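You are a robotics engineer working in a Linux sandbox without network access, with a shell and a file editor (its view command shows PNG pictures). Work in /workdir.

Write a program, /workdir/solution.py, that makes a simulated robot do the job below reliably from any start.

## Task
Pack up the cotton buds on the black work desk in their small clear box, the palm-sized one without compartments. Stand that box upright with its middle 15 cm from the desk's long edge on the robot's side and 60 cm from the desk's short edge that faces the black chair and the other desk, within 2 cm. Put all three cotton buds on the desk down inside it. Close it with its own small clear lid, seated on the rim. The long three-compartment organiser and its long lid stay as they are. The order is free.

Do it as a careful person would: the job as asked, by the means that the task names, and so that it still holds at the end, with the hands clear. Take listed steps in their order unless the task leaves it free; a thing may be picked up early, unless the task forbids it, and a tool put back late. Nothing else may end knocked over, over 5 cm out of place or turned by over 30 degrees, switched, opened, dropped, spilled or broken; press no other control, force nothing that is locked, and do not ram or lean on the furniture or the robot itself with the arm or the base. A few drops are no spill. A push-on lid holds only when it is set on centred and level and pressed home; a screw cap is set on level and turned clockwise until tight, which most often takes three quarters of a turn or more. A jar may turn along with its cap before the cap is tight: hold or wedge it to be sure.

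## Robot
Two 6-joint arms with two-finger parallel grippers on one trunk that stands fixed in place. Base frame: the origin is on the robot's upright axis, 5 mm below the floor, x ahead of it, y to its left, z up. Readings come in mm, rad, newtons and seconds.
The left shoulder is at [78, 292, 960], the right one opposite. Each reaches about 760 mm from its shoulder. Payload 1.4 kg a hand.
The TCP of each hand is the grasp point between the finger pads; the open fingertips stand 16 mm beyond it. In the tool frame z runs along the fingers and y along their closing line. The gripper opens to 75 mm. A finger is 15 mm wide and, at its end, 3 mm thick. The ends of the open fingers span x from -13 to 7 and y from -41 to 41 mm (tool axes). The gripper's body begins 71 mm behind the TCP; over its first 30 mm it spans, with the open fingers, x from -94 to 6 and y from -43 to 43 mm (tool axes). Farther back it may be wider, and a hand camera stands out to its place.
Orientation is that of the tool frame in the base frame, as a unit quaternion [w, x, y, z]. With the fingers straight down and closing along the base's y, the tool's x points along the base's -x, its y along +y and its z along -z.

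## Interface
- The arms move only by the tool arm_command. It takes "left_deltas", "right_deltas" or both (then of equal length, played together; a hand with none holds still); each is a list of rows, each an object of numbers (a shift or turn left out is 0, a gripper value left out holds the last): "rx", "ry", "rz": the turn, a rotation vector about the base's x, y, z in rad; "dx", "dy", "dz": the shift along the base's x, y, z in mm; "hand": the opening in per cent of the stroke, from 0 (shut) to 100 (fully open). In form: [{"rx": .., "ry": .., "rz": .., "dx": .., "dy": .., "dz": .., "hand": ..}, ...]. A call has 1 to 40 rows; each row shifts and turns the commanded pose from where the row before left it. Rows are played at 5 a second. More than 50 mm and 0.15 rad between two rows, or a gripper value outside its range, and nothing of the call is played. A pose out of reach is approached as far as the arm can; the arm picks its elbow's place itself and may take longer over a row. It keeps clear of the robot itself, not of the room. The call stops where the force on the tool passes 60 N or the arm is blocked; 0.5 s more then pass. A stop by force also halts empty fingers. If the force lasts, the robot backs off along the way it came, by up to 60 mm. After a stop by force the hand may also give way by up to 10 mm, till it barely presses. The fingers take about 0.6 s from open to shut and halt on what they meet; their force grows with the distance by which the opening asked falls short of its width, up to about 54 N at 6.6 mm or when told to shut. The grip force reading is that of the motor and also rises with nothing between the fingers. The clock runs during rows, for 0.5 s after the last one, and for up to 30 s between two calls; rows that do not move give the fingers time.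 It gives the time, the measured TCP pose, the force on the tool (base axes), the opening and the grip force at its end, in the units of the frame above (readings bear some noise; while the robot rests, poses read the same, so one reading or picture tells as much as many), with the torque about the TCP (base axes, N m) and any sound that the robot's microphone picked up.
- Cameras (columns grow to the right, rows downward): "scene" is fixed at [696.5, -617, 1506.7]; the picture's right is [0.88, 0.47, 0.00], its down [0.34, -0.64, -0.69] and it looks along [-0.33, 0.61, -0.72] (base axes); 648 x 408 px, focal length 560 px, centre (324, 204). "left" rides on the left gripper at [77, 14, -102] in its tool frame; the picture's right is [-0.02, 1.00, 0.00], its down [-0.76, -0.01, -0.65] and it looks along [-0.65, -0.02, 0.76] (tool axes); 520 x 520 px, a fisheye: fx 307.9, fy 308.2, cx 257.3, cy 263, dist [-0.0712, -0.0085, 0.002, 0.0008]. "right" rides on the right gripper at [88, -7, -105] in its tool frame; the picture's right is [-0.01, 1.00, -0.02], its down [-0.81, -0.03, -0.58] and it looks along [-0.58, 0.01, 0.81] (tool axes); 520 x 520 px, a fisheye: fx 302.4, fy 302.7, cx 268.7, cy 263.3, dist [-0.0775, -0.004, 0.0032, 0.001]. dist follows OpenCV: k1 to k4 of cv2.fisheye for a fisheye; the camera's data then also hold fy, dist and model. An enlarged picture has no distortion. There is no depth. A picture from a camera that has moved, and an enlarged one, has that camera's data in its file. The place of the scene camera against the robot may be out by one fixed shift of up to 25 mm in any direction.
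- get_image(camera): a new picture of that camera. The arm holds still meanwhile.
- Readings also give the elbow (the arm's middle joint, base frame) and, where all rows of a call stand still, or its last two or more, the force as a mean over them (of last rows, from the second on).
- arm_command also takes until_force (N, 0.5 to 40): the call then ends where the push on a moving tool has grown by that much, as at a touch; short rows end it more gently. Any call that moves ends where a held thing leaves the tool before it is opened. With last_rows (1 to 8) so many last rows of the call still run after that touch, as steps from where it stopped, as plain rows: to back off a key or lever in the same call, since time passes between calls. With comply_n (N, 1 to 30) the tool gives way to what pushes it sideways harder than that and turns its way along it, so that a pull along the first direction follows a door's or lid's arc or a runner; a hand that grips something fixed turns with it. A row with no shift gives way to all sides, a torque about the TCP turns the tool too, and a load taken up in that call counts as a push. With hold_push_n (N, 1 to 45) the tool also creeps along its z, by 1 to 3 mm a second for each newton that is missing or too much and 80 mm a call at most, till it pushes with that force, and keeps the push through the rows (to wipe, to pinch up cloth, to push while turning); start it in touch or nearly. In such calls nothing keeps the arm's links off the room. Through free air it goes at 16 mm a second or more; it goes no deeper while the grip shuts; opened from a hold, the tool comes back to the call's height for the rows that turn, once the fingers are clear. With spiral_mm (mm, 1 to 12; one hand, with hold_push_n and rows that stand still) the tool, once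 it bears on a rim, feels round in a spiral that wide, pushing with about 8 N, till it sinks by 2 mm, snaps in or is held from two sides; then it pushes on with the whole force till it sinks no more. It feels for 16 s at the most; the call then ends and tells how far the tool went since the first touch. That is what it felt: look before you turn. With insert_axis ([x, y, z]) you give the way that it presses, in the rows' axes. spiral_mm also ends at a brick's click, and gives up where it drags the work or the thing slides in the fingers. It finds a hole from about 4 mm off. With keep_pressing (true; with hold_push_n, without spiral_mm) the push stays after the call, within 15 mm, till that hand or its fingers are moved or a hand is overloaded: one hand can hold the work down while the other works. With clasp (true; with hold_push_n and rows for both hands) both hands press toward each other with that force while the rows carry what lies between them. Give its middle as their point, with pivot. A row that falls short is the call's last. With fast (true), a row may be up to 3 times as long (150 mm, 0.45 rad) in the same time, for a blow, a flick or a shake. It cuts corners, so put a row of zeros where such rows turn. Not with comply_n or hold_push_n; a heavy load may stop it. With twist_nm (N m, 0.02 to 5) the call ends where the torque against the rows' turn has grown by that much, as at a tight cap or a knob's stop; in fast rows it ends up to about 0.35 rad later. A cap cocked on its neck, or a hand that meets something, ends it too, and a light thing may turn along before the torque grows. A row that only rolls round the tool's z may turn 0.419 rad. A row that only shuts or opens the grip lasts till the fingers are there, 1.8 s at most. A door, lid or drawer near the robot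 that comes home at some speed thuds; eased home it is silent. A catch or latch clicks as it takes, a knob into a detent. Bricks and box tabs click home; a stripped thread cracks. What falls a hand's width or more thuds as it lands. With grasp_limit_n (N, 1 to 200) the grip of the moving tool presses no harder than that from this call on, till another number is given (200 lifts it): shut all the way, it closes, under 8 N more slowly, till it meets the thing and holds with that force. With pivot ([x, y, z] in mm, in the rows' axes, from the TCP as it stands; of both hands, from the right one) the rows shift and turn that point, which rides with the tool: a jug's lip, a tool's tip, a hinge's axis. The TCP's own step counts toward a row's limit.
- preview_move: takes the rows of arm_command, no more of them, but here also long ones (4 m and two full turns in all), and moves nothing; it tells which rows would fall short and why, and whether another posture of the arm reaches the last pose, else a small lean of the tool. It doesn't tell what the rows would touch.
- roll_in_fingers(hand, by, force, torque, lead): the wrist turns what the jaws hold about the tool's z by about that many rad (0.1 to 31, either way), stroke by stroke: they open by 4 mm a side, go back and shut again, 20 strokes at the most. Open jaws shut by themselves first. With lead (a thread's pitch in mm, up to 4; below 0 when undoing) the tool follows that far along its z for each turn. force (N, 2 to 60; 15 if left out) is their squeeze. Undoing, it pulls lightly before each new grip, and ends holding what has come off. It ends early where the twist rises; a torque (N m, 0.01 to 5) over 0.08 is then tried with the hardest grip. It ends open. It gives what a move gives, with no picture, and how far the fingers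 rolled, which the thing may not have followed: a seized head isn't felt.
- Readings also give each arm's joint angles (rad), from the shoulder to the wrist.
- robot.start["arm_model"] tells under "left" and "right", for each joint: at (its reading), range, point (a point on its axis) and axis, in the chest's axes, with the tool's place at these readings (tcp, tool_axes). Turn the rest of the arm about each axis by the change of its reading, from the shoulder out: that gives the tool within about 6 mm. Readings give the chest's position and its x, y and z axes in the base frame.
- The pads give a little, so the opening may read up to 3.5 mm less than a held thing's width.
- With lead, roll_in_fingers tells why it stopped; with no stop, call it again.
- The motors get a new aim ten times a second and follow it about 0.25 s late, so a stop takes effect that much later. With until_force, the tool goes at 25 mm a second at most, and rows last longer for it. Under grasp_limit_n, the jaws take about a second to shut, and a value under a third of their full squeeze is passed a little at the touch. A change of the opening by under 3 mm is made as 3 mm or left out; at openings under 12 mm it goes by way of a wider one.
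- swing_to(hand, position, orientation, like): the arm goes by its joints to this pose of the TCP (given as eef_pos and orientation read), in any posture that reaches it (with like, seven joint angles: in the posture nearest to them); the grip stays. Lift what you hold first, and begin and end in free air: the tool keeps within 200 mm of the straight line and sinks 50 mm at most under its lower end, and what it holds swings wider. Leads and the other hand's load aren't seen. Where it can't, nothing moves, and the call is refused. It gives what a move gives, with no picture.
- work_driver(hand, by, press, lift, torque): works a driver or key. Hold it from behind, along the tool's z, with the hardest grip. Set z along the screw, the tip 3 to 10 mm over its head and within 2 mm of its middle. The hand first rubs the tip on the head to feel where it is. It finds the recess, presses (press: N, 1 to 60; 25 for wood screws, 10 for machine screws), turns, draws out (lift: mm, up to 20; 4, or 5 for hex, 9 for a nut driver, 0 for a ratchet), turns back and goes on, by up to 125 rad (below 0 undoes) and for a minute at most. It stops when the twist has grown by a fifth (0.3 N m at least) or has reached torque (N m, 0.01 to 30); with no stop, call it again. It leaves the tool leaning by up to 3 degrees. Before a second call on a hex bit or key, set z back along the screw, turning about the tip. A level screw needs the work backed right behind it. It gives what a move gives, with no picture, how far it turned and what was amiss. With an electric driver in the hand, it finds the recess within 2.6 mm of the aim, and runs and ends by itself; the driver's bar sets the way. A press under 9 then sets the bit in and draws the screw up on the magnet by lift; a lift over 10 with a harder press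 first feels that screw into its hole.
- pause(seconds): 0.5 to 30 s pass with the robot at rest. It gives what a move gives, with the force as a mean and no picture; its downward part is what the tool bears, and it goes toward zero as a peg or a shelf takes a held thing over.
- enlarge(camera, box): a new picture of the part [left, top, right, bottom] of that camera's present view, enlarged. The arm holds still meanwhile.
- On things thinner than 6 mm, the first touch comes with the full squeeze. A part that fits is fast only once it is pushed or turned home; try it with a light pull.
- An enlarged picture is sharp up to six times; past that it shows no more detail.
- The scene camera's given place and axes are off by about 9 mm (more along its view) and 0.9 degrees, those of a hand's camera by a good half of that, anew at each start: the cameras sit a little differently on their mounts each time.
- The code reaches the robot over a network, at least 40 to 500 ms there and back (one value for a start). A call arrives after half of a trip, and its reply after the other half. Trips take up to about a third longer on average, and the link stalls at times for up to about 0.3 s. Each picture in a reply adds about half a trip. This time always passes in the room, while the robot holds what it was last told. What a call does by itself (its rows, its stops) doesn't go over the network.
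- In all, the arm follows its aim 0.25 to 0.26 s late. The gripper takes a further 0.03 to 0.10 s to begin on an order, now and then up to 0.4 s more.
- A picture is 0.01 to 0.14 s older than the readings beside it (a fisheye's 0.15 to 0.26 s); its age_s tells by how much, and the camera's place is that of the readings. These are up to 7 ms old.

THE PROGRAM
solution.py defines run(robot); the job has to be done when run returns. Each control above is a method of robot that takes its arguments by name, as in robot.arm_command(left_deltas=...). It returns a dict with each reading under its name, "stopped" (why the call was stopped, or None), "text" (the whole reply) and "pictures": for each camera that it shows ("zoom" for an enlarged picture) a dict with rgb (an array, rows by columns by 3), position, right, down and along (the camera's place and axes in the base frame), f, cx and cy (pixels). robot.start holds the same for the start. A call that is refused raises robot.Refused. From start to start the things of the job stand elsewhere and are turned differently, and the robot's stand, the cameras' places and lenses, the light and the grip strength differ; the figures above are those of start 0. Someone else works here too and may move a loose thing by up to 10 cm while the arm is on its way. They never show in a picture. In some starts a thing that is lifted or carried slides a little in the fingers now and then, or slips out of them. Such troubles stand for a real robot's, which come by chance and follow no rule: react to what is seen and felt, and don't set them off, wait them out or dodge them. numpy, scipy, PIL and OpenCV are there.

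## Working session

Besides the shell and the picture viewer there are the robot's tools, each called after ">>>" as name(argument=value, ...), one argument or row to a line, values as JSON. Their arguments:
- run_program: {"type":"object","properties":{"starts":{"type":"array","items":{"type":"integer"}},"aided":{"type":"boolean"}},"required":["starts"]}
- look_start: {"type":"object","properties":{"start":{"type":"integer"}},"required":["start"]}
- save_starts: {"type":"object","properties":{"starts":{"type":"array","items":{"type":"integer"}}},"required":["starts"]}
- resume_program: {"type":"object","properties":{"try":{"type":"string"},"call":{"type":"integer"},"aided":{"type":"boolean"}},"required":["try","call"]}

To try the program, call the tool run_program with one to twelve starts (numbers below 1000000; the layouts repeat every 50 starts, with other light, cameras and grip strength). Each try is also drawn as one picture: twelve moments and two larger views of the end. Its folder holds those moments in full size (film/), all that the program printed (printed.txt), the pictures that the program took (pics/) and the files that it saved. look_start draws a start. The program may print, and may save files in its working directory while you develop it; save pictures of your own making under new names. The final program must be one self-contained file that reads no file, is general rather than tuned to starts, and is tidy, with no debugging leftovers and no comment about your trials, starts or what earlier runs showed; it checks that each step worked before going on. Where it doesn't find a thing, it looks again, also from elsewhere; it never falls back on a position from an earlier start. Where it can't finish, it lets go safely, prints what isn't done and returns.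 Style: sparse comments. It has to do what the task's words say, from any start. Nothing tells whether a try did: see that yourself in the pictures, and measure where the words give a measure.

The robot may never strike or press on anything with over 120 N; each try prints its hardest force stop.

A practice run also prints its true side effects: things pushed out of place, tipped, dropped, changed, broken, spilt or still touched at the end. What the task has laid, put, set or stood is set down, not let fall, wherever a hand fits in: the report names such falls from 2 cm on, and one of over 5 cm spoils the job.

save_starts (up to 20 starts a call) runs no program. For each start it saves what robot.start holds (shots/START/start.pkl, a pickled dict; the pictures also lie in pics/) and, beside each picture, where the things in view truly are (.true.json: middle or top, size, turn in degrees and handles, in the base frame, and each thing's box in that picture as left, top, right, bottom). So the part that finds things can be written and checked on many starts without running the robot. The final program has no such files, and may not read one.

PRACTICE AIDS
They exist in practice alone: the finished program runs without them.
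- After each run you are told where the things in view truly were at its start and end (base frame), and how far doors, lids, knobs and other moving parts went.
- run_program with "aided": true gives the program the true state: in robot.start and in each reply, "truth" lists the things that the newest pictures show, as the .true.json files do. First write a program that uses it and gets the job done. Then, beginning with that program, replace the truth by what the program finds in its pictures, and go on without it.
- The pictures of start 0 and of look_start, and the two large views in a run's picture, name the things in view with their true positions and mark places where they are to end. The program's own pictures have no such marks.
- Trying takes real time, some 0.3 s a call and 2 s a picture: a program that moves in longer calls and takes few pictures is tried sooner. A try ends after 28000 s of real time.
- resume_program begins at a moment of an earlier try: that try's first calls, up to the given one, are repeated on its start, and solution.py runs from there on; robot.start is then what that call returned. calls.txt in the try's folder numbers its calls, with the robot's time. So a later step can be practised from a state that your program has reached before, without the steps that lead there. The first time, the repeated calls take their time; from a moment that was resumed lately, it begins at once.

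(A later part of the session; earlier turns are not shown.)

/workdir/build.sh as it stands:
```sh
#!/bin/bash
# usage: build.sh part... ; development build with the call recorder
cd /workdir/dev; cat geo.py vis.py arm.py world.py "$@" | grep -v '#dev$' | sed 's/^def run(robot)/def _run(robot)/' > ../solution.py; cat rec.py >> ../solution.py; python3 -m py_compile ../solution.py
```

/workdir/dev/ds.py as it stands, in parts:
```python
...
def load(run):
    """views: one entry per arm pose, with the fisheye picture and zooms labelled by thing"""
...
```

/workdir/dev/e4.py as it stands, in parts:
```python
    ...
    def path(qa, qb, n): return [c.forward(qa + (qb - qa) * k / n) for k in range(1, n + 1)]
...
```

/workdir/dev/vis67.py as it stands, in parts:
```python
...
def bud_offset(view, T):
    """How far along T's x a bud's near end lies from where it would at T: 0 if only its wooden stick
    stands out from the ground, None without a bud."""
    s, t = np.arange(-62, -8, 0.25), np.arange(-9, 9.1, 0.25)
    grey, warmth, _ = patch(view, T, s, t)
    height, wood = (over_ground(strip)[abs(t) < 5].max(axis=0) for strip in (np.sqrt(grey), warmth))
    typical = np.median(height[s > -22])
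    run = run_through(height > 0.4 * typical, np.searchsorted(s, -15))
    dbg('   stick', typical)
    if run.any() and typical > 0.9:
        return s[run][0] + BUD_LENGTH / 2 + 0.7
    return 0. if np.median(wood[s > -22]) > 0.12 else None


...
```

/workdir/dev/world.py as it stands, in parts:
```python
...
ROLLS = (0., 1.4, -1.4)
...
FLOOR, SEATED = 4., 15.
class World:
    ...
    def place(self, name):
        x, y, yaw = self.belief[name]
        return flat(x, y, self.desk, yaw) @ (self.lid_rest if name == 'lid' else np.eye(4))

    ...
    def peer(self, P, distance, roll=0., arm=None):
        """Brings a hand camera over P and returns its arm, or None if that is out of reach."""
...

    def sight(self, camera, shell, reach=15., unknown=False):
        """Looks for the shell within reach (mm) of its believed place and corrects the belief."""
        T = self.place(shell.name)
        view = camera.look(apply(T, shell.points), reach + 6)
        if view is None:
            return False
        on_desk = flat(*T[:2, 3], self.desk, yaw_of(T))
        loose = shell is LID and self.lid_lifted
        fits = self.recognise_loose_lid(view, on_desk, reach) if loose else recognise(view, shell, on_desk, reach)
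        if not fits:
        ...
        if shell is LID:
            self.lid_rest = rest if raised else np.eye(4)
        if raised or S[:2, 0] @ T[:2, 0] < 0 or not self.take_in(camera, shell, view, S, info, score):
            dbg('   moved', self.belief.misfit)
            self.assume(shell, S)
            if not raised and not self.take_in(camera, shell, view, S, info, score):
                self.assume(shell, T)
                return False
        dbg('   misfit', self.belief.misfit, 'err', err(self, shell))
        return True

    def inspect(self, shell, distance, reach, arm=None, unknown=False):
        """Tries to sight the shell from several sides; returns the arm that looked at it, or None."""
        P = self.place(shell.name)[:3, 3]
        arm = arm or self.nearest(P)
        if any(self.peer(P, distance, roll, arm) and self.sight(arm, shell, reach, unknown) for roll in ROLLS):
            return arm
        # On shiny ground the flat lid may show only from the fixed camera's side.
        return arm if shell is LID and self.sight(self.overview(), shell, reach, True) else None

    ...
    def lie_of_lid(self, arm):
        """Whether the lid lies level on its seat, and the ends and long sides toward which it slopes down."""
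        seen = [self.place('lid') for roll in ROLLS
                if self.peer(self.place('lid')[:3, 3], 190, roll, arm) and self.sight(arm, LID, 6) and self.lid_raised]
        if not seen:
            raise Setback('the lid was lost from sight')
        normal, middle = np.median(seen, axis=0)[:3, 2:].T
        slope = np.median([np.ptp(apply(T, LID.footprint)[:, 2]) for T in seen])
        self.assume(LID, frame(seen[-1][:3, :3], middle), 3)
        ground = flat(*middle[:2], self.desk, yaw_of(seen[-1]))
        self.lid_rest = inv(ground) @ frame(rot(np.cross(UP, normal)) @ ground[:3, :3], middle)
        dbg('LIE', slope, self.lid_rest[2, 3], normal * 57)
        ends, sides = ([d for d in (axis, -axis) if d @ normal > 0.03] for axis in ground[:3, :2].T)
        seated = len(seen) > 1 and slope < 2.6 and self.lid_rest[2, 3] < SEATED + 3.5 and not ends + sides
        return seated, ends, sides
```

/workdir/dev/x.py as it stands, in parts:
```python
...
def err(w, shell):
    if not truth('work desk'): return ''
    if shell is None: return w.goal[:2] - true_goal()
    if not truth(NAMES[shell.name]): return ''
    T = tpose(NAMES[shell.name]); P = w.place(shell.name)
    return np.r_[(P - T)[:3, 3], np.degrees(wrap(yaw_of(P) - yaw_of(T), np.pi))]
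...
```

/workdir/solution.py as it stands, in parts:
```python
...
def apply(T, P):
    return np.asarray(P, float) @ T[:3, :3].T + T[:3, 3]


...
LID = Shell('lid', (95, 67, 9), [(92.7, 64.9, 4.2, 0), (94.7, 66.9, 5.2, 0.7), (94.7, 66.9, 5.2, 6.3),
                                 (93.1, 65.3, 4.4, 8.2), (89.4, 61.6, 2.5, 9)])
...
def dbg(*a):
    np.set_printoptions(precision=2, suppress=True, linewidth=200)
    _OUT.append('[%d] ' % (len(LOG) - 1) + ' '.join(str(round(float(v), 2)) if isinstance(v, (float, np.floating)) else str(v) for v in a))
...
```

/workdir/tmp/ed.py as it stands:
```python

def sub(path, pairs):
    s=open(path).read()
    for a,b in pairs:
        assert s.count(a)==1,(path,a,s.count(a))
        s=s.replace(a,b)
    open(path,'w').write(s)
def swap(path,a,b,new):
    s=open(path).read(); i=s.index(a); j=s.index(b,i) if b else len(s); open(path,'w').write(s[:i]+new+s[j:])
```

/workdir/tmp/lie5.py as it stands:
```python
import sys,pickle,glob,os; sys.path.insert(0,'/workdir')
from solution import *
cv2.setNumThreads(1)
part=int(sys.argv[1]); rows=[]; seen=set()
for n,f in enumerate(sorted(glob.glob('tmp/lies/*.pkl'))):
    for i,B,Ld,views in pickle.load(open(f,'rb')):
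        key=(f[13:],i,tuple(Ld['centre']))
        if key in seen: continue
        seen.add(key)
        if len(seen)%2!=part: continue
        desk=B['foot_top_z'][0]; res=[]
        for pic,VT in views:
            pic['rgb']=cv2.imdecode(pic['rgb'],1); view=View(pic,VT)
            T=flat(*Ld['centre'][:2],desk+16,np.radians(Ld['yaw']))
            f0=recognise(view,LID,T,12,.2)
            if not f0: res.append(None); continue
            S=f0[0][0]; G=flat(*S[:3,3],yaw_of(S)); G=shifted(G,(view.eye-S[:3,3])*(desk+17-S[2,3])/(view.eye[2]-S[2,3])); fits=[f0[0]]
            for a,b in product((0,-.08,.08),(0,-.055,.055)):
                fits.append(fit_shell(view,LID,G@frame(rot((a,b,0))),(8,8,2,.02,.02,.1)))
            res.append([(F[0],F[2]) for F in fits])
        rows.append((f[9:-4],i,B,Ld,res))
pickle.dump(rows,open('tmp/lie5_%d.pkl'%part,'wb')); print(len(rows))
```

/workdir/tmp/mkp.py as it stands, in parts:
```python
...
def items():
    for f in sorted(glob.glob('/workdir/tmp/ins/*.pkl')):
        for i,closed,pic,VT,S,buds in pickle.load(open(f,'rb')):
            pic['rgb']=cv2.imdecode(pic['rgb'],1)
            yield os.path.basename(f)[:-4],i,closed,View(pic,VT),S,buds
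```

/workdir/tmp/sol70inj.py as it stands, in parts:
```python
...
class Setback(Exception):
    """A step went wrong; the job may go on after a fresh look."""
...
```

```bash
cd /workdir && cat dev/arm.py dev/final.py; cat tmp/mklie.py; ls -la tmp/lies | head -20; ls tmp/lies | wc -l; ps aux | grep lie5 | head
```

```text
from vis import *  #dev


JOINTS = [0, 1, 3, 4, 5, 6]
DOWN = np.diag([-1., 1., -1.])
STROKE = 75.
TIP = np.array([6., 0., 16.])
CLEAR_RAY = np.array([-0.26, 0., 0.966])


class Setback(Exception):
    """A step went wrong; the job may go on after a fresh look."""


class GiveUp(Exception):
    """The job cannot go on."""


class Belief:
    """Kalman filter over the robot's calibration errors and the places of things."""

    def __init__(self):
        self.x, self.cov, self.slots = np.zeros(0), np.zeros((0, 0)), {}

    def __getitem__(self, name):
        return self.x[self.slots[name]]

    def __contains__(self, name):
        return name in self.slots

    def set(self, name, mean, sigma):
        if name not in self.slots:
            n = len(sigma)
            self.slots[name] = np.arange(n) + len(self.x)
            self.x, self.cov = np.pad(self.x, (0, n)), np.pad(self.cov, (0, n))
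        self.fade(name, 0., sigma)
        self.x[self.slots[name]] = mean

    def fade(self, name, keep, sigma):
        k = self.slots[name]
        self.x[k] *= keep
        self.cov[k] *= keep
        self.cov[:, k] *= keep
        self.cov[k, k] += (1 - keep ** 2) * np.square(sigma)

    def update(self, names, residual, gate=np.inf):
        """Takes in residual() = 0, given in standard deviations, unless it is over gate of them off."""
        k = np.concatenate([self.slots[n] for n in names])
        prior = self.x.copy()
        for _ in range(3):
            r = residual()
            H = np.zeros((len(r), len(prior)))
            for i in k:
                self.x[i] += 1e-5
                H[:, i] = (residual() - r) / 1e-5
                self.x[i] -= 1e-5
            surprise = -r - H @ (prior - self.x)
            weight = inv(H @ self.cov @ H.T + np.eye(len(r)))
            gain = self.cov @ H.T @ weight
            self.x = prior + gain @ surprise
        self.misfit = np.sqrt(surprise @ weight @ surprise)
        if self.misfit > gate:
            self.x = prior
            return False
        rest = np.eye(len(prior)) - gain @ H
        self.cov = rest @ self.cov @ rest.T + gain @ gain.T
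        return True


class Chain:
    """Kinematics of one arm, in the frame of its readings."""

    def __init__(self, model, chest):
        self.model, self.chest = model, frame(p=chest)
        self.at = np.array(model['at'])[JOINTS]
        self.low, self.high = np.array(model['range'])[JOINTS].T
        self.side = -np.sign(model['axis'][0][2])
        _, points, tool = self.joints(np.array([0, 0, 1, 1, 1, 0]) * np.pi / 2)
        self.base, self.shoulder = points[0, :2], points[1] - np.r_[points[0, :2], 0]
        self.upper, fore = points[2, 2] - points[1, 2], points[3] - points[2]
        self.fore, self.crook = np.linalg.norm(fore), np.arctan2(fore[2], fore[0])
        self.drop = points[3, 2] - points[4, 2]
        self.wrist = apply(inv(tool), np.r_[points[3, :2], points[4, 2]])
        self.low[2] = self.crook + 0.15

    def joints(self, q):
        T, axes, points = self.chest, [], []
        for j, turn in zip(JOINTS, q - self.at):
            axis, point = unit(np.array(self.model['axis'][j])), np.array(self.model['point'][j])
            axes.append(T[:3, :3] @ axis)
            points.append(apply(T, point))
            R = rot(axis * turn)
            T = T @ frame(R, point - R @ point)
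        return np.array(axes), np.array(points), T @ frame(np.array(self.model['tool_axes']).T, self.model['tcp'])

    def forward(self, q):
        return self.joints(q)[2]

    def solve(self, T):
        """Joint angles for a tool pose, and how far (mm) the arm could still stretch there."""
        w = apply(T, self.wrist)
        bearing = np.arctan2(*(w[:2] - self.base)[::-1])
        R = rot(UP * -bearing) @ T[:3, :3]
        pitch, swing = np.arctan2(R[0, 2], R[2, 2]) % (2 * np.pi), np.arcsin(np.clip(R[1, 2], -1, 1))
        rolled = (rot((0, pitch - np.pi, 0)) @ rot((swing, 0, 0)) @ DOWN).T @ R
        r = np.linalg.norm(w[:2] - self.base) - self.shoulder[0] - self.drop * np.sin(pitch)
        z = w[2] - self.shoulder[2] - self.drop * np.cos(pitch)
        a, b = self.upper, self.fore
        bend = np.arccos(np.clip((r * r + z * z - a * a - b * b) / (2 * a * b), -1, 1))
        lean = np.arctan2(r, z) - np.arctan2(b * np.sin(bend), a + b * np.cos(bend))
        q = np.array([-self.side * bearing, lean, bend + self.crook, pitch - lean - bend - self.crook,
                      np.pi / 2 + self.side * swing, -self.side * yaw_of(rolled)])
        return q, a + b - np.hypot(r, z)

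    def reaches(self, T, spare=8., margin=0.08):
        q, slack = self.solve(T)
        return slack >= spare and np.all((q > self.low + margin) & (q < self.high - margin))

    def error_modes(self, q):
        """Tool shifts and turns due to joint offsets, sag under weight and a misplaced base."""
        axes, points, tool = self.joints(q)
        tcp, eye = tool[:3, 3], np.eye(3)
        by_joint = np.c_[np.cross(axes, tcp - points), axes].T
        loads = [(1.2, points[1:3].mean(axis=0)), (1.0, points[2:4].mean(axis=0)),
                 (1.4, apply(tool, (-40, 0, -130)))]
        torque = [sum(kg * np.cross(c - points[j], -0.01 * UP) @ axes[j] for kg, c in loads[j - 1:]) for j in (1, 2, 3)]
        tilt = np.c_[np.cross(eye[:2], tcp - points[0]), eye[:2]].T
        return np.hstack([by_joint, by_joint[:, 1:4] * torque, np.eye(6)[:, :3], tilt])


class Camera:
    """A camera whose true pose, eye(), depends on the belief's states."""

    def __init__(self, robot, belief, name):
        self.robot, self.belief, self.name = robot, belief, name
        self.lens = robot.start['pictures'][name]

    def look(self, points=None, margin=0., eye=None):
        """The whole picture, or an enlarged one of the points (None if they are out of sight)."""
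        eye = self.eye() if eye is None else eye
        if points is None:
            return View(self.robot.get_image(camera=self.name)['pictures'][self.name], eye)
        whole = View(self.lens, eye)
        uv, pad = whole.project(points), margin / whole.pixel_mm(np.mean(points, axis=0))
        box = np.clip([uv.min(axis=0) - pad, uv.max(axis=0) + pad], 0, whole.grey.shape[::-1]).astype(int)
        if np.min(box[1] - box[0]) < 12:
            return None
        view = View(self.robot.enlarge(camera=self.name, box=box.ravel().tolist())['pictures']['zoom'], eye)
        VIEWS.append((len(LOG) - 1, view.T))  #dbg
        return view


class Scene(Camera):
    def __init__(self, robot, belief):
        super().__init__(robot, belief, 'scene')
        self.given, self.states = camera_frame(self.lens), ['scene']
        belief.set('scene', 0., [15, 15, 20, .015, .015, .015])

    def eye(self):
        return self.given @ twist(self.belief['scene'])


def shifted(T, shift, turn=(0, 0, 0)):
    return frame(rot(turn) @ T[:3, :3], T[:3, 3] + shift)


def difference(A, B):
    return np.r_[A[:3, 3] - B[:3, 3], rotvec(A[:3, :3] @ B[:3, :3].T)]


def straight(start, end, step=25.):
    d = difference(end, start)
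    n = int(max(np.linalg.norm(d[:3]) / step, np.linalg.norm(d[3:]) / 0.12)) + 1
    return [shifted(start, d[:3] * k / n, d[3:] * k / n) for k in range(1, n + 1)]


class Arm(Camera):
    """One arm with its camera. Poses are true ones unless they are called readings or aims."""

    MODE_SIGMA = [.015, .04, .03, .04, .03, .04, .003, .005, .02, 8, 8, 8, .01, .01]
    LOCAL_SIGMA = [1.5, 1.5, 1., .004, .004, .004]
    MOUNT_SIGMA = [4, 4, 10, .008, .008, .008]
    STIFFNESS = np.array([80, 80, 80, 20, 15, 15]) * 1e3
    LEAD = np.array([.03, 0, 0, 0, .04, .04])

    def __init__(self, robot, belief, name):
        super().__init__(robot, belief, name)
        self.chain = Chain(robot.start['arm_model'][name], robot.start['chest position'])
        self.side = self.chain.side
        self.states = [name + ' ' + s for s in ('modes', 'local', 'mount')]
        for state, sigma in zip(self.states, (self.MODE_SIGMA, self.LOCAL_SIGMA, self.MOUNT_SIGMA)):
            belief.set(state, 0., sigma)
        self.note(robot.start)
        self.aim, self.seen_at, self.parked = self.reading, self.q, False
        self.mount = inv(self.reading) @ camera_frame(self.lens)
        for x, y in ((380, 300), (380, 0), (480, 200)):
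            modes = self.chain.error_modes(self.chain.solve(frame(DOWN, (x, self.side * y, 800)))[0])
            belief.update(self.states[:1], lambda: modes[:3] @ belief[self.states[0]] / (8, 8, 4))

    def note(self, reply):
        w, x, y, z = reply[self.name + '_orientation']
        self.reading = frame(Rotation.from_quat([x, y, z, w]).as_matrix(), reply[self.name + '_eef_pos'])
        self.q = self.chain.solve(self.reading)[0]
        self.modes = self.chain.error_modes(self.q)
        self.width = reply[self.name + '_grip_width']
        self.force = np.array(reply[self.name + '_contact_force'])

    def corrected(self, reading, modes):
        e = modes @ self.belief[self.states[0]] + self.belief[self.states[1]]
        return shifted(reading, e[:3], e[3:])

    def as_read(self, T):
        reading = T
        for _ in range(3):
            modes = self.chain.error_modes(self.chain.solve(reading)[0])
            reading = T @ inv(self.corrected(reading, modes)) @ reading
        return reading

    @property
    def pose(self):
        return self.corrected(self.reading, self.modes)

    @property
    def eye_mount(self):
        return self.mount @ twist(self.belief[self.states[2]])

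    def eye(self):
        return self.pose @ self.eye_mount

    def look(self, *args, **kwargs):
        # What the error model leaves over holds only near the posture in which it was seen.
        moved = np.linalg.norm((self.q - self.seen_at) / (1, 1, 1, 1, 1, 2))
        self.belief.fade(self.states[1], np.exp(-moved / 1.5), self.LOCAL_SIGMA)
        self.seen_at = self.q
        return super().look(*args, **kwargs)

    def reaches(self, T, spare=12.):
        return self.chain.reaches(self.as_read(T), spare)

    def distance(self, P):
        return np.linalg.norm(P[:2] - self.chain.base)

    def bearing(self, P):
        return np.arctan2(*(P[:2] - self.chain.base)[::-1])

    def facing(self, T):
        """The same thing's pose with its x leading away from this arm."""
        return T @ flat(0, 0, 0, np.pi * (T[:2, 0] @ (T[:2, 3] - self.chain.base) < 0))

    def near_side(self, T):
        """1 if the y of the thing at T leads toward this arm, else -1."""
        return np.sign(T[:2, 1] @ (self.chain.base - T[:2, 3]))

    def leaning(self, P, tilt, roll):
        return rot(UP * self.bearing(P)) @ rot((0, -tilt, 0)) @ rot(UP * roll) @ DOWN

    def vantage(self, P, distance, roll):
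        """Pose from which the camera sees P from about that far, as steeply as the reach allows."""
        for tilt, scale in product(np.arange(0, 0.95, 0.1), (1, 0.85, 1.2)):
            R = self.leaning(P, tilt, roll)
            T = frame(R, P - R @ (scale * distance * CLEAR_RAY + self.mount[:3, 3]))
            if apply(T, [(6, -41, 16), (6, 41, 16)])[:, 2].min() > P[2] + 35 and self.reaches(T):
                return T
        return None

    def rows(self, aims):
        self.parked = False
        for T in aims:
            step = difference(T, self.aim)
            self.aim = shifted(self.aim, step[:3], step[3:])
            yield dict(zip(('dx', 'dy', 'dz', 'rx', 'ry', 'rz'), step.tolist()))

    def play(self, aims, opening=None, **options):
        for i in range(0, len(aims), 40):
            rows = list(self.rows(aims[i:i + 40]))
            if opening is not None:
                rows[0]['hand'] = float(100 * opening / STROKE)
            reply = self.robot.arm_command(**{self.name + '_deltas': rows}, **options)
            self.note(reply)
            shortfall = max(map(float, re.findall(r'short by ([\d.]+) mm', reply['text'])), default=0)
            if reply['stopped'] or shortfall > 5:
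                self.aim = self.reading
                raise Setback(reply['stopped'] or 'a pose was out of reach')

    def grip(self, opening, force=200):
        self.play([self.aim] * 4, opening, grasp_limit_n=force)

    def shift(self, by, step=10.):
        way = straight(self.aim, self.eased(shifted(self.aim, by)), step)
        self.play(way + way[-1:])

    def lift(self, height):
        """Rises after a way down. The first step only takes up the joints' friction, which would draw the hand in."""
        slack = 6 * np.r_[unit(self.aim[:2, 3] - self.chain.base), 0] + 15 * UP
        start = self.eased(shifted(self.aim, slack + UP * max(0, self.reading[2, 3] - self.aim[2, 3])))
        way = straight(self.aim, start, 12) + straight(start, self.eased(shifted(start, height * UP)), 10)
        r0 = self.reading  #dbg
        self.play(way + way[-1:])
        dbg('   lift', height, rot(-UP * self.bearing(r0[:3, 3])) @ (self.reading - r0)[:3, 3], np.degrees(rot(-UP * self.bearing(r0[:3, 3])) @ difference(self.reading, r0)[3:]))

    def strained(self, force, steps=8):
        """Aims that bend the soft joints till the fingertips, where they stand, push with that much more force."""
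        axes, points, _ = self.chain.joints(self.q)
        bend = np.sum(axes * np.cross(apply(self.reading, TIP) - points, force), axis=1) / self.STIFFNESS
        q = self.chain.solve(self.aim)[0]
        rest = inv(self.chain.forward(q)) @ self.aim
        return [self.chain.forward(q + bend * (k + 1) / steps) @ rest for k in range(steps)]

    def eased(self, aim):
        """The aim, drawn in as far as the arm needs."""
        inward = np.r_[unit(self.chain.base - aim[:2, 3]), 0]
        options = (shifted(aim, inward * d) for d in range(0, 120, 3))
        return next((T for T in options if self.chain.reaches(shifted(T, 10 * UP), 2, 0.02)), aim)

    def curved(self, start, end, step=35.):
        """Way by the joints, at heights that run evenly from start to end."""
        a, b = self.chain.solve(start)[0], self.chain.solve(end)[0]
        n = int(max(np.linalg.norm(end[:3, 3] - start[:3, 3]) / step, np.abs(b - a).max() / 0.13)) + 1
        while True:
            way = [self.chain.forward(a + (b - a) * k / n) for k in range(1, n)] + [end.copy()]
            for k, T in enumerate(way, 1):
                T[2, 3] = start[2, 3] + (end[2, 3] - start[2, 3]) * k / n
            steps = np.array([difference(B, A) for A, B in zip([start] + way, way)])
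            if np.all(np.linalg.norm(steps.reshape(-1, 2, 3), axis=2) < (1.2 * step, 0.14)):
                return way
            if n > 200:
                raise Setback('no way was found')
            n += 1 + n // 5

    def go(self, T, level=0., opening=None, within=None, step=35.):
        """Goes to T, travelling no lower than level. Every joint arrives from the same side each time,
        so that friction and play repeat; with within (mm), the arrival is repeated till it is that close."""
        goal = self.as_read(T)
        level += goal[2, 3] - T[2, 3]
        above = self.eased(shifted(goal, UP * max(20, level - goal[2, 3])))
        lead = self.chain.forward(self.chain.solve(above)[0] + self.LEAD)
        for _ in range(6 if within else 1):
            risen = self.eased(shifted(self.aim, UP * max(0, level - self.aim[2, 3])))
            way = straight(self.aim, risen, step) + self.curved(risen, lead, step) + [lead]
            way += straight(lead, above, 8) + [above] + straight(above, shifted(goal, UP * 8), step)
            self.play(way + straight(way[-1], goal, 3) + [goal], opening)
            self.aim = self.reading
            error = np.linalg.norm(difference(goal, self.reading) * (1, 1, .3, 20, 20, 40))
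            dbg('go', difference(goal, self.reading)[:3], error)
            if not within or error < within:
                return
        if error > within + 3:
            raise Setback('the hand did not get to its place')

    def park(self):
        if not self.parked:
            self.go(frame(rot((0, -0.15, 0)) @ DOWN, (280, self.side * 450, 990)), 890, STROKE)
            self.parked = True

    def calibrate(self):
        """Finds where the camera sits on its bracket, from the fingertips that it sees."""
        seen = 0
        for opening, sides in ((STROKE, (-1, 1)), (0, (0,))):
            self.grip(opening)
            for side in sides:
                tip = TIP + (0, side * (self.width / 2 + 1), 0)
                view = self.look([tip - 8 * UP], 22, self.eye_mount)
                pixel = find_tip(view, tip)

                def residual():
                    view.T = self.eye_mount
                    return (view.project(tip) - pixel) * view.pixel_mm(tip) / 0.25
                seen += pixel is not None and self.belief.update(self.states[2:], residual, 4.5)
                dbg('tip', self.belief.misfit, self.belief[self.states[2]])
        return seen == 3
"""Builds the tidy solution from the development parts."""
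import ast, re, sys
parts = [open('/workdir/dev/%s.py' % n).read() for n in ('geo', 'vis', 'arm', 'world', 'job')]
src = ''.join(parts)
lines = [l for l in src.split('\n') if not l.endswith('#dev') and not l.endswith('#dbg')]
src = '\n'.join(lines)
drop = set()
for node in ast.walk(ast.parse(src)):
    if isinstance(node, ast.Expr) and isinstance(node.value, ast.Call) and getattr(node.value.func, 'id', '') in ('dbg', 'show', 'rel', 'state'):
        drop |= set(range(node.lineno, node.end_lineno + 1))
    if isinstance(node, ast.Assign) and getattr(node.targets[0], 'attr', '') == 'dbg':
        drop |= set(range(node.lineno, node.end_lineno + 1))
for k in sorted(drop):
    assert re.match(r'\s*(dbg|show|rel|state)\(|\s*\w+\.dbg =', lines[k - 1]), lines[k - 1]
src = '\n'.join(l for k, l in enumerate(lines, 1) if k not in drop)
src = src.replace("        self.misfit = np.sqrt(surprise @ weight @ surprise)\n        if self.misfit > gate:", "        if surprise @ weight @ surprise > gate ** 2:")
head = '"""Packs the three cotton buds into their clear box, closes it and stands it at its place on the desk."""\n'
open(sys.argv[1] if len(sys.argv) > 1 else '/workdir/solution.py', 'w').write(head + src)
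import sys,pickle,re,glob,os; sys.path.insert(0,'/workdir')
from solution import *
os.makedirs('tmp/lies',exist_ok=True)
for d in sorted(glob.glob('runs/0[4-9]*')):
    out_name='tmp/lies/'+os.path.basename(d)+'.pkl'
    if not os.path.exists(d+'/views.pkl') or os.path.exists(out_name): continue
    txt=open(d+'/dbg.txt').read()
    idx=[int(i) for i in re.findall(r'\[(\d+)\] LIE',txt)]
    if not idx: continue
    L=pickle.load(open(d+'/log.pkl','rb')); V=pickle.load(open(d+'/views.pkl','rb')); out=[]; last=None
    for i in idx:
        ks=[i-4,i-2,i]
        if not all(k in V for k in ks): continue
        tr={t['name']:t for t in L[i][2].get('truth',[])}
        if 'cotton bud box' not in tr or 'cotton bud box lid' not in tr: continue
        B,Ld=tr['cotton bud box'],tr['cotton bud box lid']
        rel_=np.subtract(Ld['centre'],B['centre'])
        if len(out)>5 and last==tuple(rel_): continue
        last=tuple(rel_); views=[]
        for k in ks:
            pic=dict(L[k][2]['pictures']['zoom']); pic['rgb']=cv2.imencode('.png',np.asarray(pic['rgb'],np.uint8))[1]; views.append((pic,V[k]))
        out.append((i,B,Ld,views))
    pickle.dump(out,open(out_name,'wb')); del L
total 263804
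drwxr-xr-x 2 agent agent     4096 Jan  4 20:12 .
drwxr-xr-x 7 agent agent     4096 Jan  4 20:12 ..
-rw-r--r-- 1 agent agent  2278908 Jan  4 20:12 044_start19.pkl
-rw-r--r-- 1 agent agent  9627342 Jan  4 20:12 048_start21.pkl
-rw-r--r-- 1 agent agent  4658231 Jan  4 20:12 049_start21.pkl
-rw-r--r-- 1 agent agent  2104428 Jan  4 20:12 050_start18.pkl
-rw-r--r-- 1 agent agent  1998415 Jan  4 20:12 050_start24.pkl
-rw-r--r-- 1 agent agent  3371244 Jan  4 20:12 050_start26.pkl
-rw-r--r-- 1 agent agent  1790830 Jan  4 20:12 050_start52.pkl
-rw-r--r-- 1 agent agent  1667638 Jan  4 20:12 050_start58.pkl
-rw-r--r-- 1 agent agent  2268235 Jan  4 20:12 050_start59.pkl
-rw-r--r-- 1 agent agent  1957951 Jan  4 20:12 050_start65.pkl
-rw-r--r-- 1 agent agent  2254168 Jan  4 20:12 050_start77.pkl
-rw-r--r-- 1 agent agent  2138133 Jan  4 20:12 050_start78.pkl
-rw-r--r-- 1 agent agent  1625127 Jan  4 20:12 052_start101.pkl
-rw-r--r-- 1 agent agent  2449188 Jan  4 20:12 052_start103.pkl
-rw-r--r-- 1 agent agent  1630422 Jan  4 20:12 052_start104.pkl
-rw-r--r-- 1 agent agent  1871771 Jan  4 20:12 052_start105.pkl
-rw-r--r-- 1 agent agent  2098851 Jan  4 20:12 052_start106.pkl
91
agent     8716  0.0  0.0   4320  2680 ?        S    20:22   0:00 grep lie5
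```

```bash
cd /workdir && cat > tmp/cnt.py <<'E'
import pickle,glob,numpy as np,collections
n=0;c=collections.Counter()
for f in sorted(glob.glob('tmp/lies/*.pkl')):
    for i,B,Ld,views in pickle.load(open(f,'rb')):
        n+=1; c[round(Ld['centre'][2]-B['centre'][2])]+=1; last=(B,Ld,views[0][0].keys())
print(n,sorted(c.items()),last)
E
python3 tmp/cnt.py
export OMP_NUM_THREADS=1 OPENBLAS_NUM_THREADS=1
(nohup python3 tmp/lie5.py 0 > tmp/lie5_0.log 2>&1 &) ; (nohup python3 tmp/lie5.py 1 > tmp/lie5_1.log 2>&1 &); sleep 560; cat tmp/lie5_*.log
```

```text
276 [(-3, 1), (4, 1), (5, 4), (9, 49), (10, 43), (11, 18), (12, 138), (13, 7), (14, 13), (15, 2)] ({'name': 'cotton bud box', 'centre': [471.0, -265.0, 755.0], 'size': [88.0, 60.0, 20.0], 'yaw': -6.0, 'tilt': 0, 'foot_top_z': [745.0, 765.0]}, {'name': 'cotton bud box lid', 'centre': [471.0, -266.0, 764.0], 'size': [95.0, 67.0, 9.0], 'yaw': -6.0, 'tilt': 0, 'foot_top_z': [760.0, 769.0]}, dict_keys(['position', 'right', 'down', 'along', 'f', 'cx', 'cy', 'age_s', 'rgb']))
```

```bash
cd /workdir && ps aux | grep lie5 | head -3; sleep 420; cat tmp/lie5_*.log
```

```text
agent     8757  0.0  0.0   4320  2616 ?        S    20:33   0:00 grep lie5
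133
133
```

```bash
cd /workdir && cat tmp/lie5_*.log && cat > tmp/lie6.py <<'E'
import sys,pickle; sys.path.insert(0,'/workdir')
from solution import *
rows=sum((pickle.load(open('tmp/lie5_%d.pkl'%p,'rb')) for p in (0,1)),[])
def slope(T): return np.ptp(apply(T,LID.footprint)[:,2])
out=[]
for name,i,B,Ld,res in rows:
    desk=B['foot_top_z'][0]; dz=Ld['centre'][2]-B['centre'][2]
    if not 8<dz<14: continue
    res=[r for r in res if r]
    if len(res)<2: continue
    truth=Ld['tilt']<=1 and dz<=10
    a=[r[0] for r in res]; b=[max(r,key=lambda f:f[1]) for r in res]
    best=max(b,key=lambda f:f[1]); besta=max(a,key=lambda f:f[1])
    out.append((name,i,truth,Ld['tilt'],dz,np.median([slope(T) for T,_ in a]),np.median([T[2,3]-desk for T,_ in a]),np.median([slope(T) for T,_ in b]),np.median([T[2,3]-desk for T,_ in b]),slope(best[0]),slope(besta[0]),max(slope(T) for T,_ in a),np.median([s for _,s in a]),np.median([s for _,s in b])))
A=np.array([o[2:] for o in out],float); t=A[:,0]>0
np.set_printoptions(precision=2,suppress=True,linewidth=200)
print(t.sum(),(~t).sum())
for k,n in zip(range(3,12),'slopeA zA slopeB zB bestB bestA maxA scA scB'.split()):
    print(n,'seated',np.percentile(A[t,k],(0,5,50,90,95,99,100)),'not',np.percentile(A[~t,k],(0,1,2,5,50,100)))
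print([ (o[0],o[1],np.array(o[3:])) for o in out if not o[2] and min(o[5],o[7],o[9])<3])
E
python3 tmp/lie6.py
```

```text
133
133
88 159
slopeA seated [0.11 0.37 0.75 1.42 1.62 2.28 2.85] not [ 0.93  1.75  2.54  4.    6.35 27.85]
zA seated [12.23 12.56 13.63 14.76 14.96 15.81 16.  ] not [11.32 11.75 14.39 14.61 16.2  23.98]
slopeB seated [0.11 0.34 0.73 1.42 1.62 2.28 2.85] not [ 0.84  1.75  2.54  4.2   6.16 27.85]
zB seated [12.24 12.56 13.64 14.77 14.99 15.81 16.  ] not [11.32 11.75 14.39 14.62 15.94 23.7 ]
bestB seated [0.1  0.18 0.7  1.75 2.1  2.73 3.7 ] not [ 0.88  2.45  2.69  4.11  6.41 25.57]
bestA seated [0.12 0.24 0.75 1.75 2.1  2.73 3.7 ] not [ 1.52  2.45  2.69  4.01  6.52 25.57]
maxA seated [0.25 0.57 1.42 3.7  4.3  6.83 8.1 ] not [ 1.52  2.64  3.11  4.81  7.31 28.87]
scA seated [0.63 0.68 0.8  0.86 0.87 0.9  0.92] not [0.55 0.57 0.58 0.6  0.75 0.9 ]
scB seated [0.63 0.68 0.8  0.86 0.87 0.91 0.92] not [0.58 0.59 0.6  0.63 0.75 0.9 ]
[('050_start26', 234, array([ 1.  , 12.  ,  2.61, 16.17,  2.61, 16.17,  2.55,  2.55,  5.9 ,  0.8 ,  0.8 ])), ('050_start65', 203, array([ 1.  , 12.  ,  1.85, 16.68,  1.85, 16.68,  2.65,  2.65,  2.65,  0.78,  0.78])), ('071_start255', 264, array([ 5.  , 12.  ,  1.61, 17.13,  1.61, 17.13,  5.9 ,  5.9 ,  5.9 ,  0.65,  0.65])), ('052_start104', 190, array([ 2.  , 11.  ,  2.87, 15.43,  2.87, 15.43,  2.87,  2.87,  2.89,  0.79,  0.79])), ('052_start106', 178, array([ 1.  , 12.  ,  0.93, 16.76,  0.84, 16.76,  0.88,  1.52,  1.52,  0.78,  0.78])), ('054_start121', 219, array([ 2.  , 12.  ,  2.53, 15.25,  2.53, 15.25,  2.32,  2.32,  2.62,  0.74,  0.74]))]
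```

```bash
cd /workdir && cat > tmp/lie7.py <<'E'
import sys,pickle,re; sys.path.insert(0,'/workdir')
from solution import *
rows=sum((pickle.load(open('tmp/lie5_%d.pkl'%p,'rb')) for p in (0,1)),[])
def slope(T): return np.ptp(apply(T,LID.footprint)[:,2])
np.set_printoptions(precision=2,suppress=True,linewidth=200)
out=[]
for name,i,B,Ld,res in rows:
    dz=Ld['centre'][2]-B['centre'][2]
    if not 8<dz<14: continue
    a=[r[0] for r in res if r]
    if len(a)<2: continue
    txt=open('runs/%s/dbg.txt'%name).read()
    m=re.search(r'\[%d\] LIE (\S+) (\S+)'%i,txt)
    before=txt[:m.start()]; pressed=before.rfind('PRESSED')>max(before.rfind('NUDGE'),before.rfind('FREE'))
    top=max(s for _,s in a)
    out.append((name,i,Ld['tilt']<=1 and dz<=10,pressed,Ld['tilt'],dz,float(m[1]),float(m[2]),*[np.median([slope(T) for T,s in a if s>top-d]) for d in (0.05,0.08,0.11)]))
A=np.array([o[2:] for o in out],float); t=A[:,0]>0
for k,n in zip(range(4,9),'slope z d05 d08 d11'.split()):
    print(n,'seated',np.percentile(A[t,k],(0,5,50,90,95,99,100)),'not',np.percentile(A[~t,k],(0,1,2,5,50,100)))
for o in out:
    if not o[2] and min(o[6],*o[8:])<3.5 or o[2] and (max(o[6],*o[8:])>2.2 or o[7]>16.5): print(o[0],o[1],np.array(o[2:],float))
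print(np.sort(A[(~t)&(A[:,1]>0),5]))
E
python3 tmp/lie7.py
```

```text
Traceback (most recent call last):
  File "/workdir/tmp/lie7.py", line 16, in <module>
    out.append((name,i,Ld['tilt']<=1 and dz<=10,pressed,Ld['tilt'],dz,float(m[1]),float(m[2]),*[np.median([slope(T) for T,s in a if s>top-d]) for d in (0.05,0.08,0.11)]))
                                                                      ~~~~~^^^^^^
ValueError: could not convert string to float: '[0.28'
```

```bash
cd /workdir && sed -i 's/    before=txt/    if "[" in m[1]+m[2]: continue\n    before=txt/' tmp/lie7.py && python3 tmp/lie7.py
```

```text
Traceback (most recent call last):
  File "/workdir/tmp/lie7.py", line 14, in <module>
    if "[" in m[1]+m[2]: continue
              ~^^^
TypeError: 'NoneType' object is not subscriptable
```

```bash
cd /workdir && sed -i 's/    if "\[" in m\[1\]/    if m is None or "[" in m[1]/' tmp/lie7.py && python3 tmp/lie7.py
```

```text
slope seated [0.13 0.27 0.66 1.33 1.53 2.1  2.2 ] not [ 1.61  5.13  5.15  5.44  6.42 27.85]
z seated [13.88 14.41 14.99 15.54 15.68 16.49 17.1 ] not [13.36 13.83 14.35 16.2  17.49 25.04]
d05 seated [0.11 0.41 0.88 1.85 2.16 2.4  2.42] not [ 5.18  5.31  5.37  5.6   6.45 27.22]
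d08 seated [0.11 0.33 0.68 1.15 1.54 2.1  2.19] not [ 5.18  5.25  5.37  5.59  6.45 27.85]
d11 seated [0.11 0.33 0.68 1.15 1.54 2.1  2.19] not [ 5.18  5.25  5.37  5.59  6.45 27.85]
058_start109 297 [ 1.    1.    0.    9.    0.64 17.1   0.64  0.64  0.64]
065_start207 217 [ 1.    1.    0.    9.    1.08 15.03  2.42  1.12  1.12]
071_start255 264 [ 0.    1.    5.   12.    1.61 18.13  5.9   5.9   5.9 ]
070_start219 312 [ 1.    1.    0.   10.    1.36 14.42  2.37  0.96  0.96]
[14.2  16.62 16.68 16.72 16.84 16.91 16.95 17.05 17.1  17.37 17.7  17.71 17.78 18.05 18.13 19.32 19.84 20.93 21.   21.08 21.31 21.38 21.42 21.45 21.78 25.04]
```

```bash
cd /workdir && cat > tmp/e.py <<'E'
import sys; sys.path.insert(0,'tmp')
from ed import *
sub('dev/world.py',[
('''        """Looks for the shell within reach (mm) of its believed place and corrects the belief."""''','''        """Looks for the shell within reach (mm) of its believed place and corrects the belief. Returns the score."""'''),
('''        dbg('   misfit', self.belief.misfit, 'err', err(self, shell))
        return True''','''        dbg('   misfit', self.belief.misfit, 'err', err(self, shell))
        return score'''),
('''        seen = [self.place('lid') for roll in ROLLS
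                if self.peer(self.place('lid')[:3, 3], 190, roll, arm) and self.sight(arm, LID, 6) and self.lid_raised]
        if not seen:
            raise Setback('the lid was lost from sight')
''','''        fits = {score: self.place('lid') for roll in ROLLS if self.peer(self.place('lid')[:3, 3], 190, roll, arm)
                and (score := self.sight(arm, LID, 6)) and self.lid_raised}
        if not fits:
            raise Setback('the lid was lost from sight')
        seen = [T for score, T in fits.items() if score > max(fits) - 0.08]
'''),
("seated = len(seen) > 1 and slope < 2.6 and self.lid_rest[2, 3] < SEATED + 3.5 and","seated = len(fits) > 1 and slope < 2.8 and self.lid_rest[2, 3] < SEATED + 3 and"),
])
s=open('dev/world.py').read()
a=s.index('    def sight(self'); b=s.index('    def inspect(self')
s=s[:a]+s[a:b].replace('return False','return 0')+s[b:]
open('dev/world.py','w').write(s)
E
python3 tmp/e.py && ./build.sh x.py job.py && rm -f resume.txt; grep -n "sight(" dev/*.py | grep -E "^dev/(world|job)\.py"
```

```text
dev/job.py:151:        if not self.sight(arm, shell) and all(np.linalg.norm(P - Q) > 8 for Q in self.blind_spots):
dev/world.py:62:            self.sight(self.scene, BOX, 55)
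dev/world.py:102:    def sight(self, camera, shell, reach=15., unknown=False):
dev/world.py:137:        if any(self.peer(P, distance, roll, arm) and self.sight(arm, shell, reach, unknown) for roll in ROLLS):
dev/world.py:140:        return arm if shell is LID and self.sight(self.overview(), shell, reach, True) else None
dev/world.py:168:        return sum(bool(self.peer(self.place(shell.name)[:3, 3], distance, roll, arm)) and self.sight(arm, shell, reach)
dev/world.py:259:            if len(buds) < len(self.packed) and self.peer(self.place('box')[:3, 3], 190, roll, arm) and self.sight(arm, BOX):
dev/world.py:268:                and (score := self.sight(arm, LID, 6)) and self.lid_raised}
```

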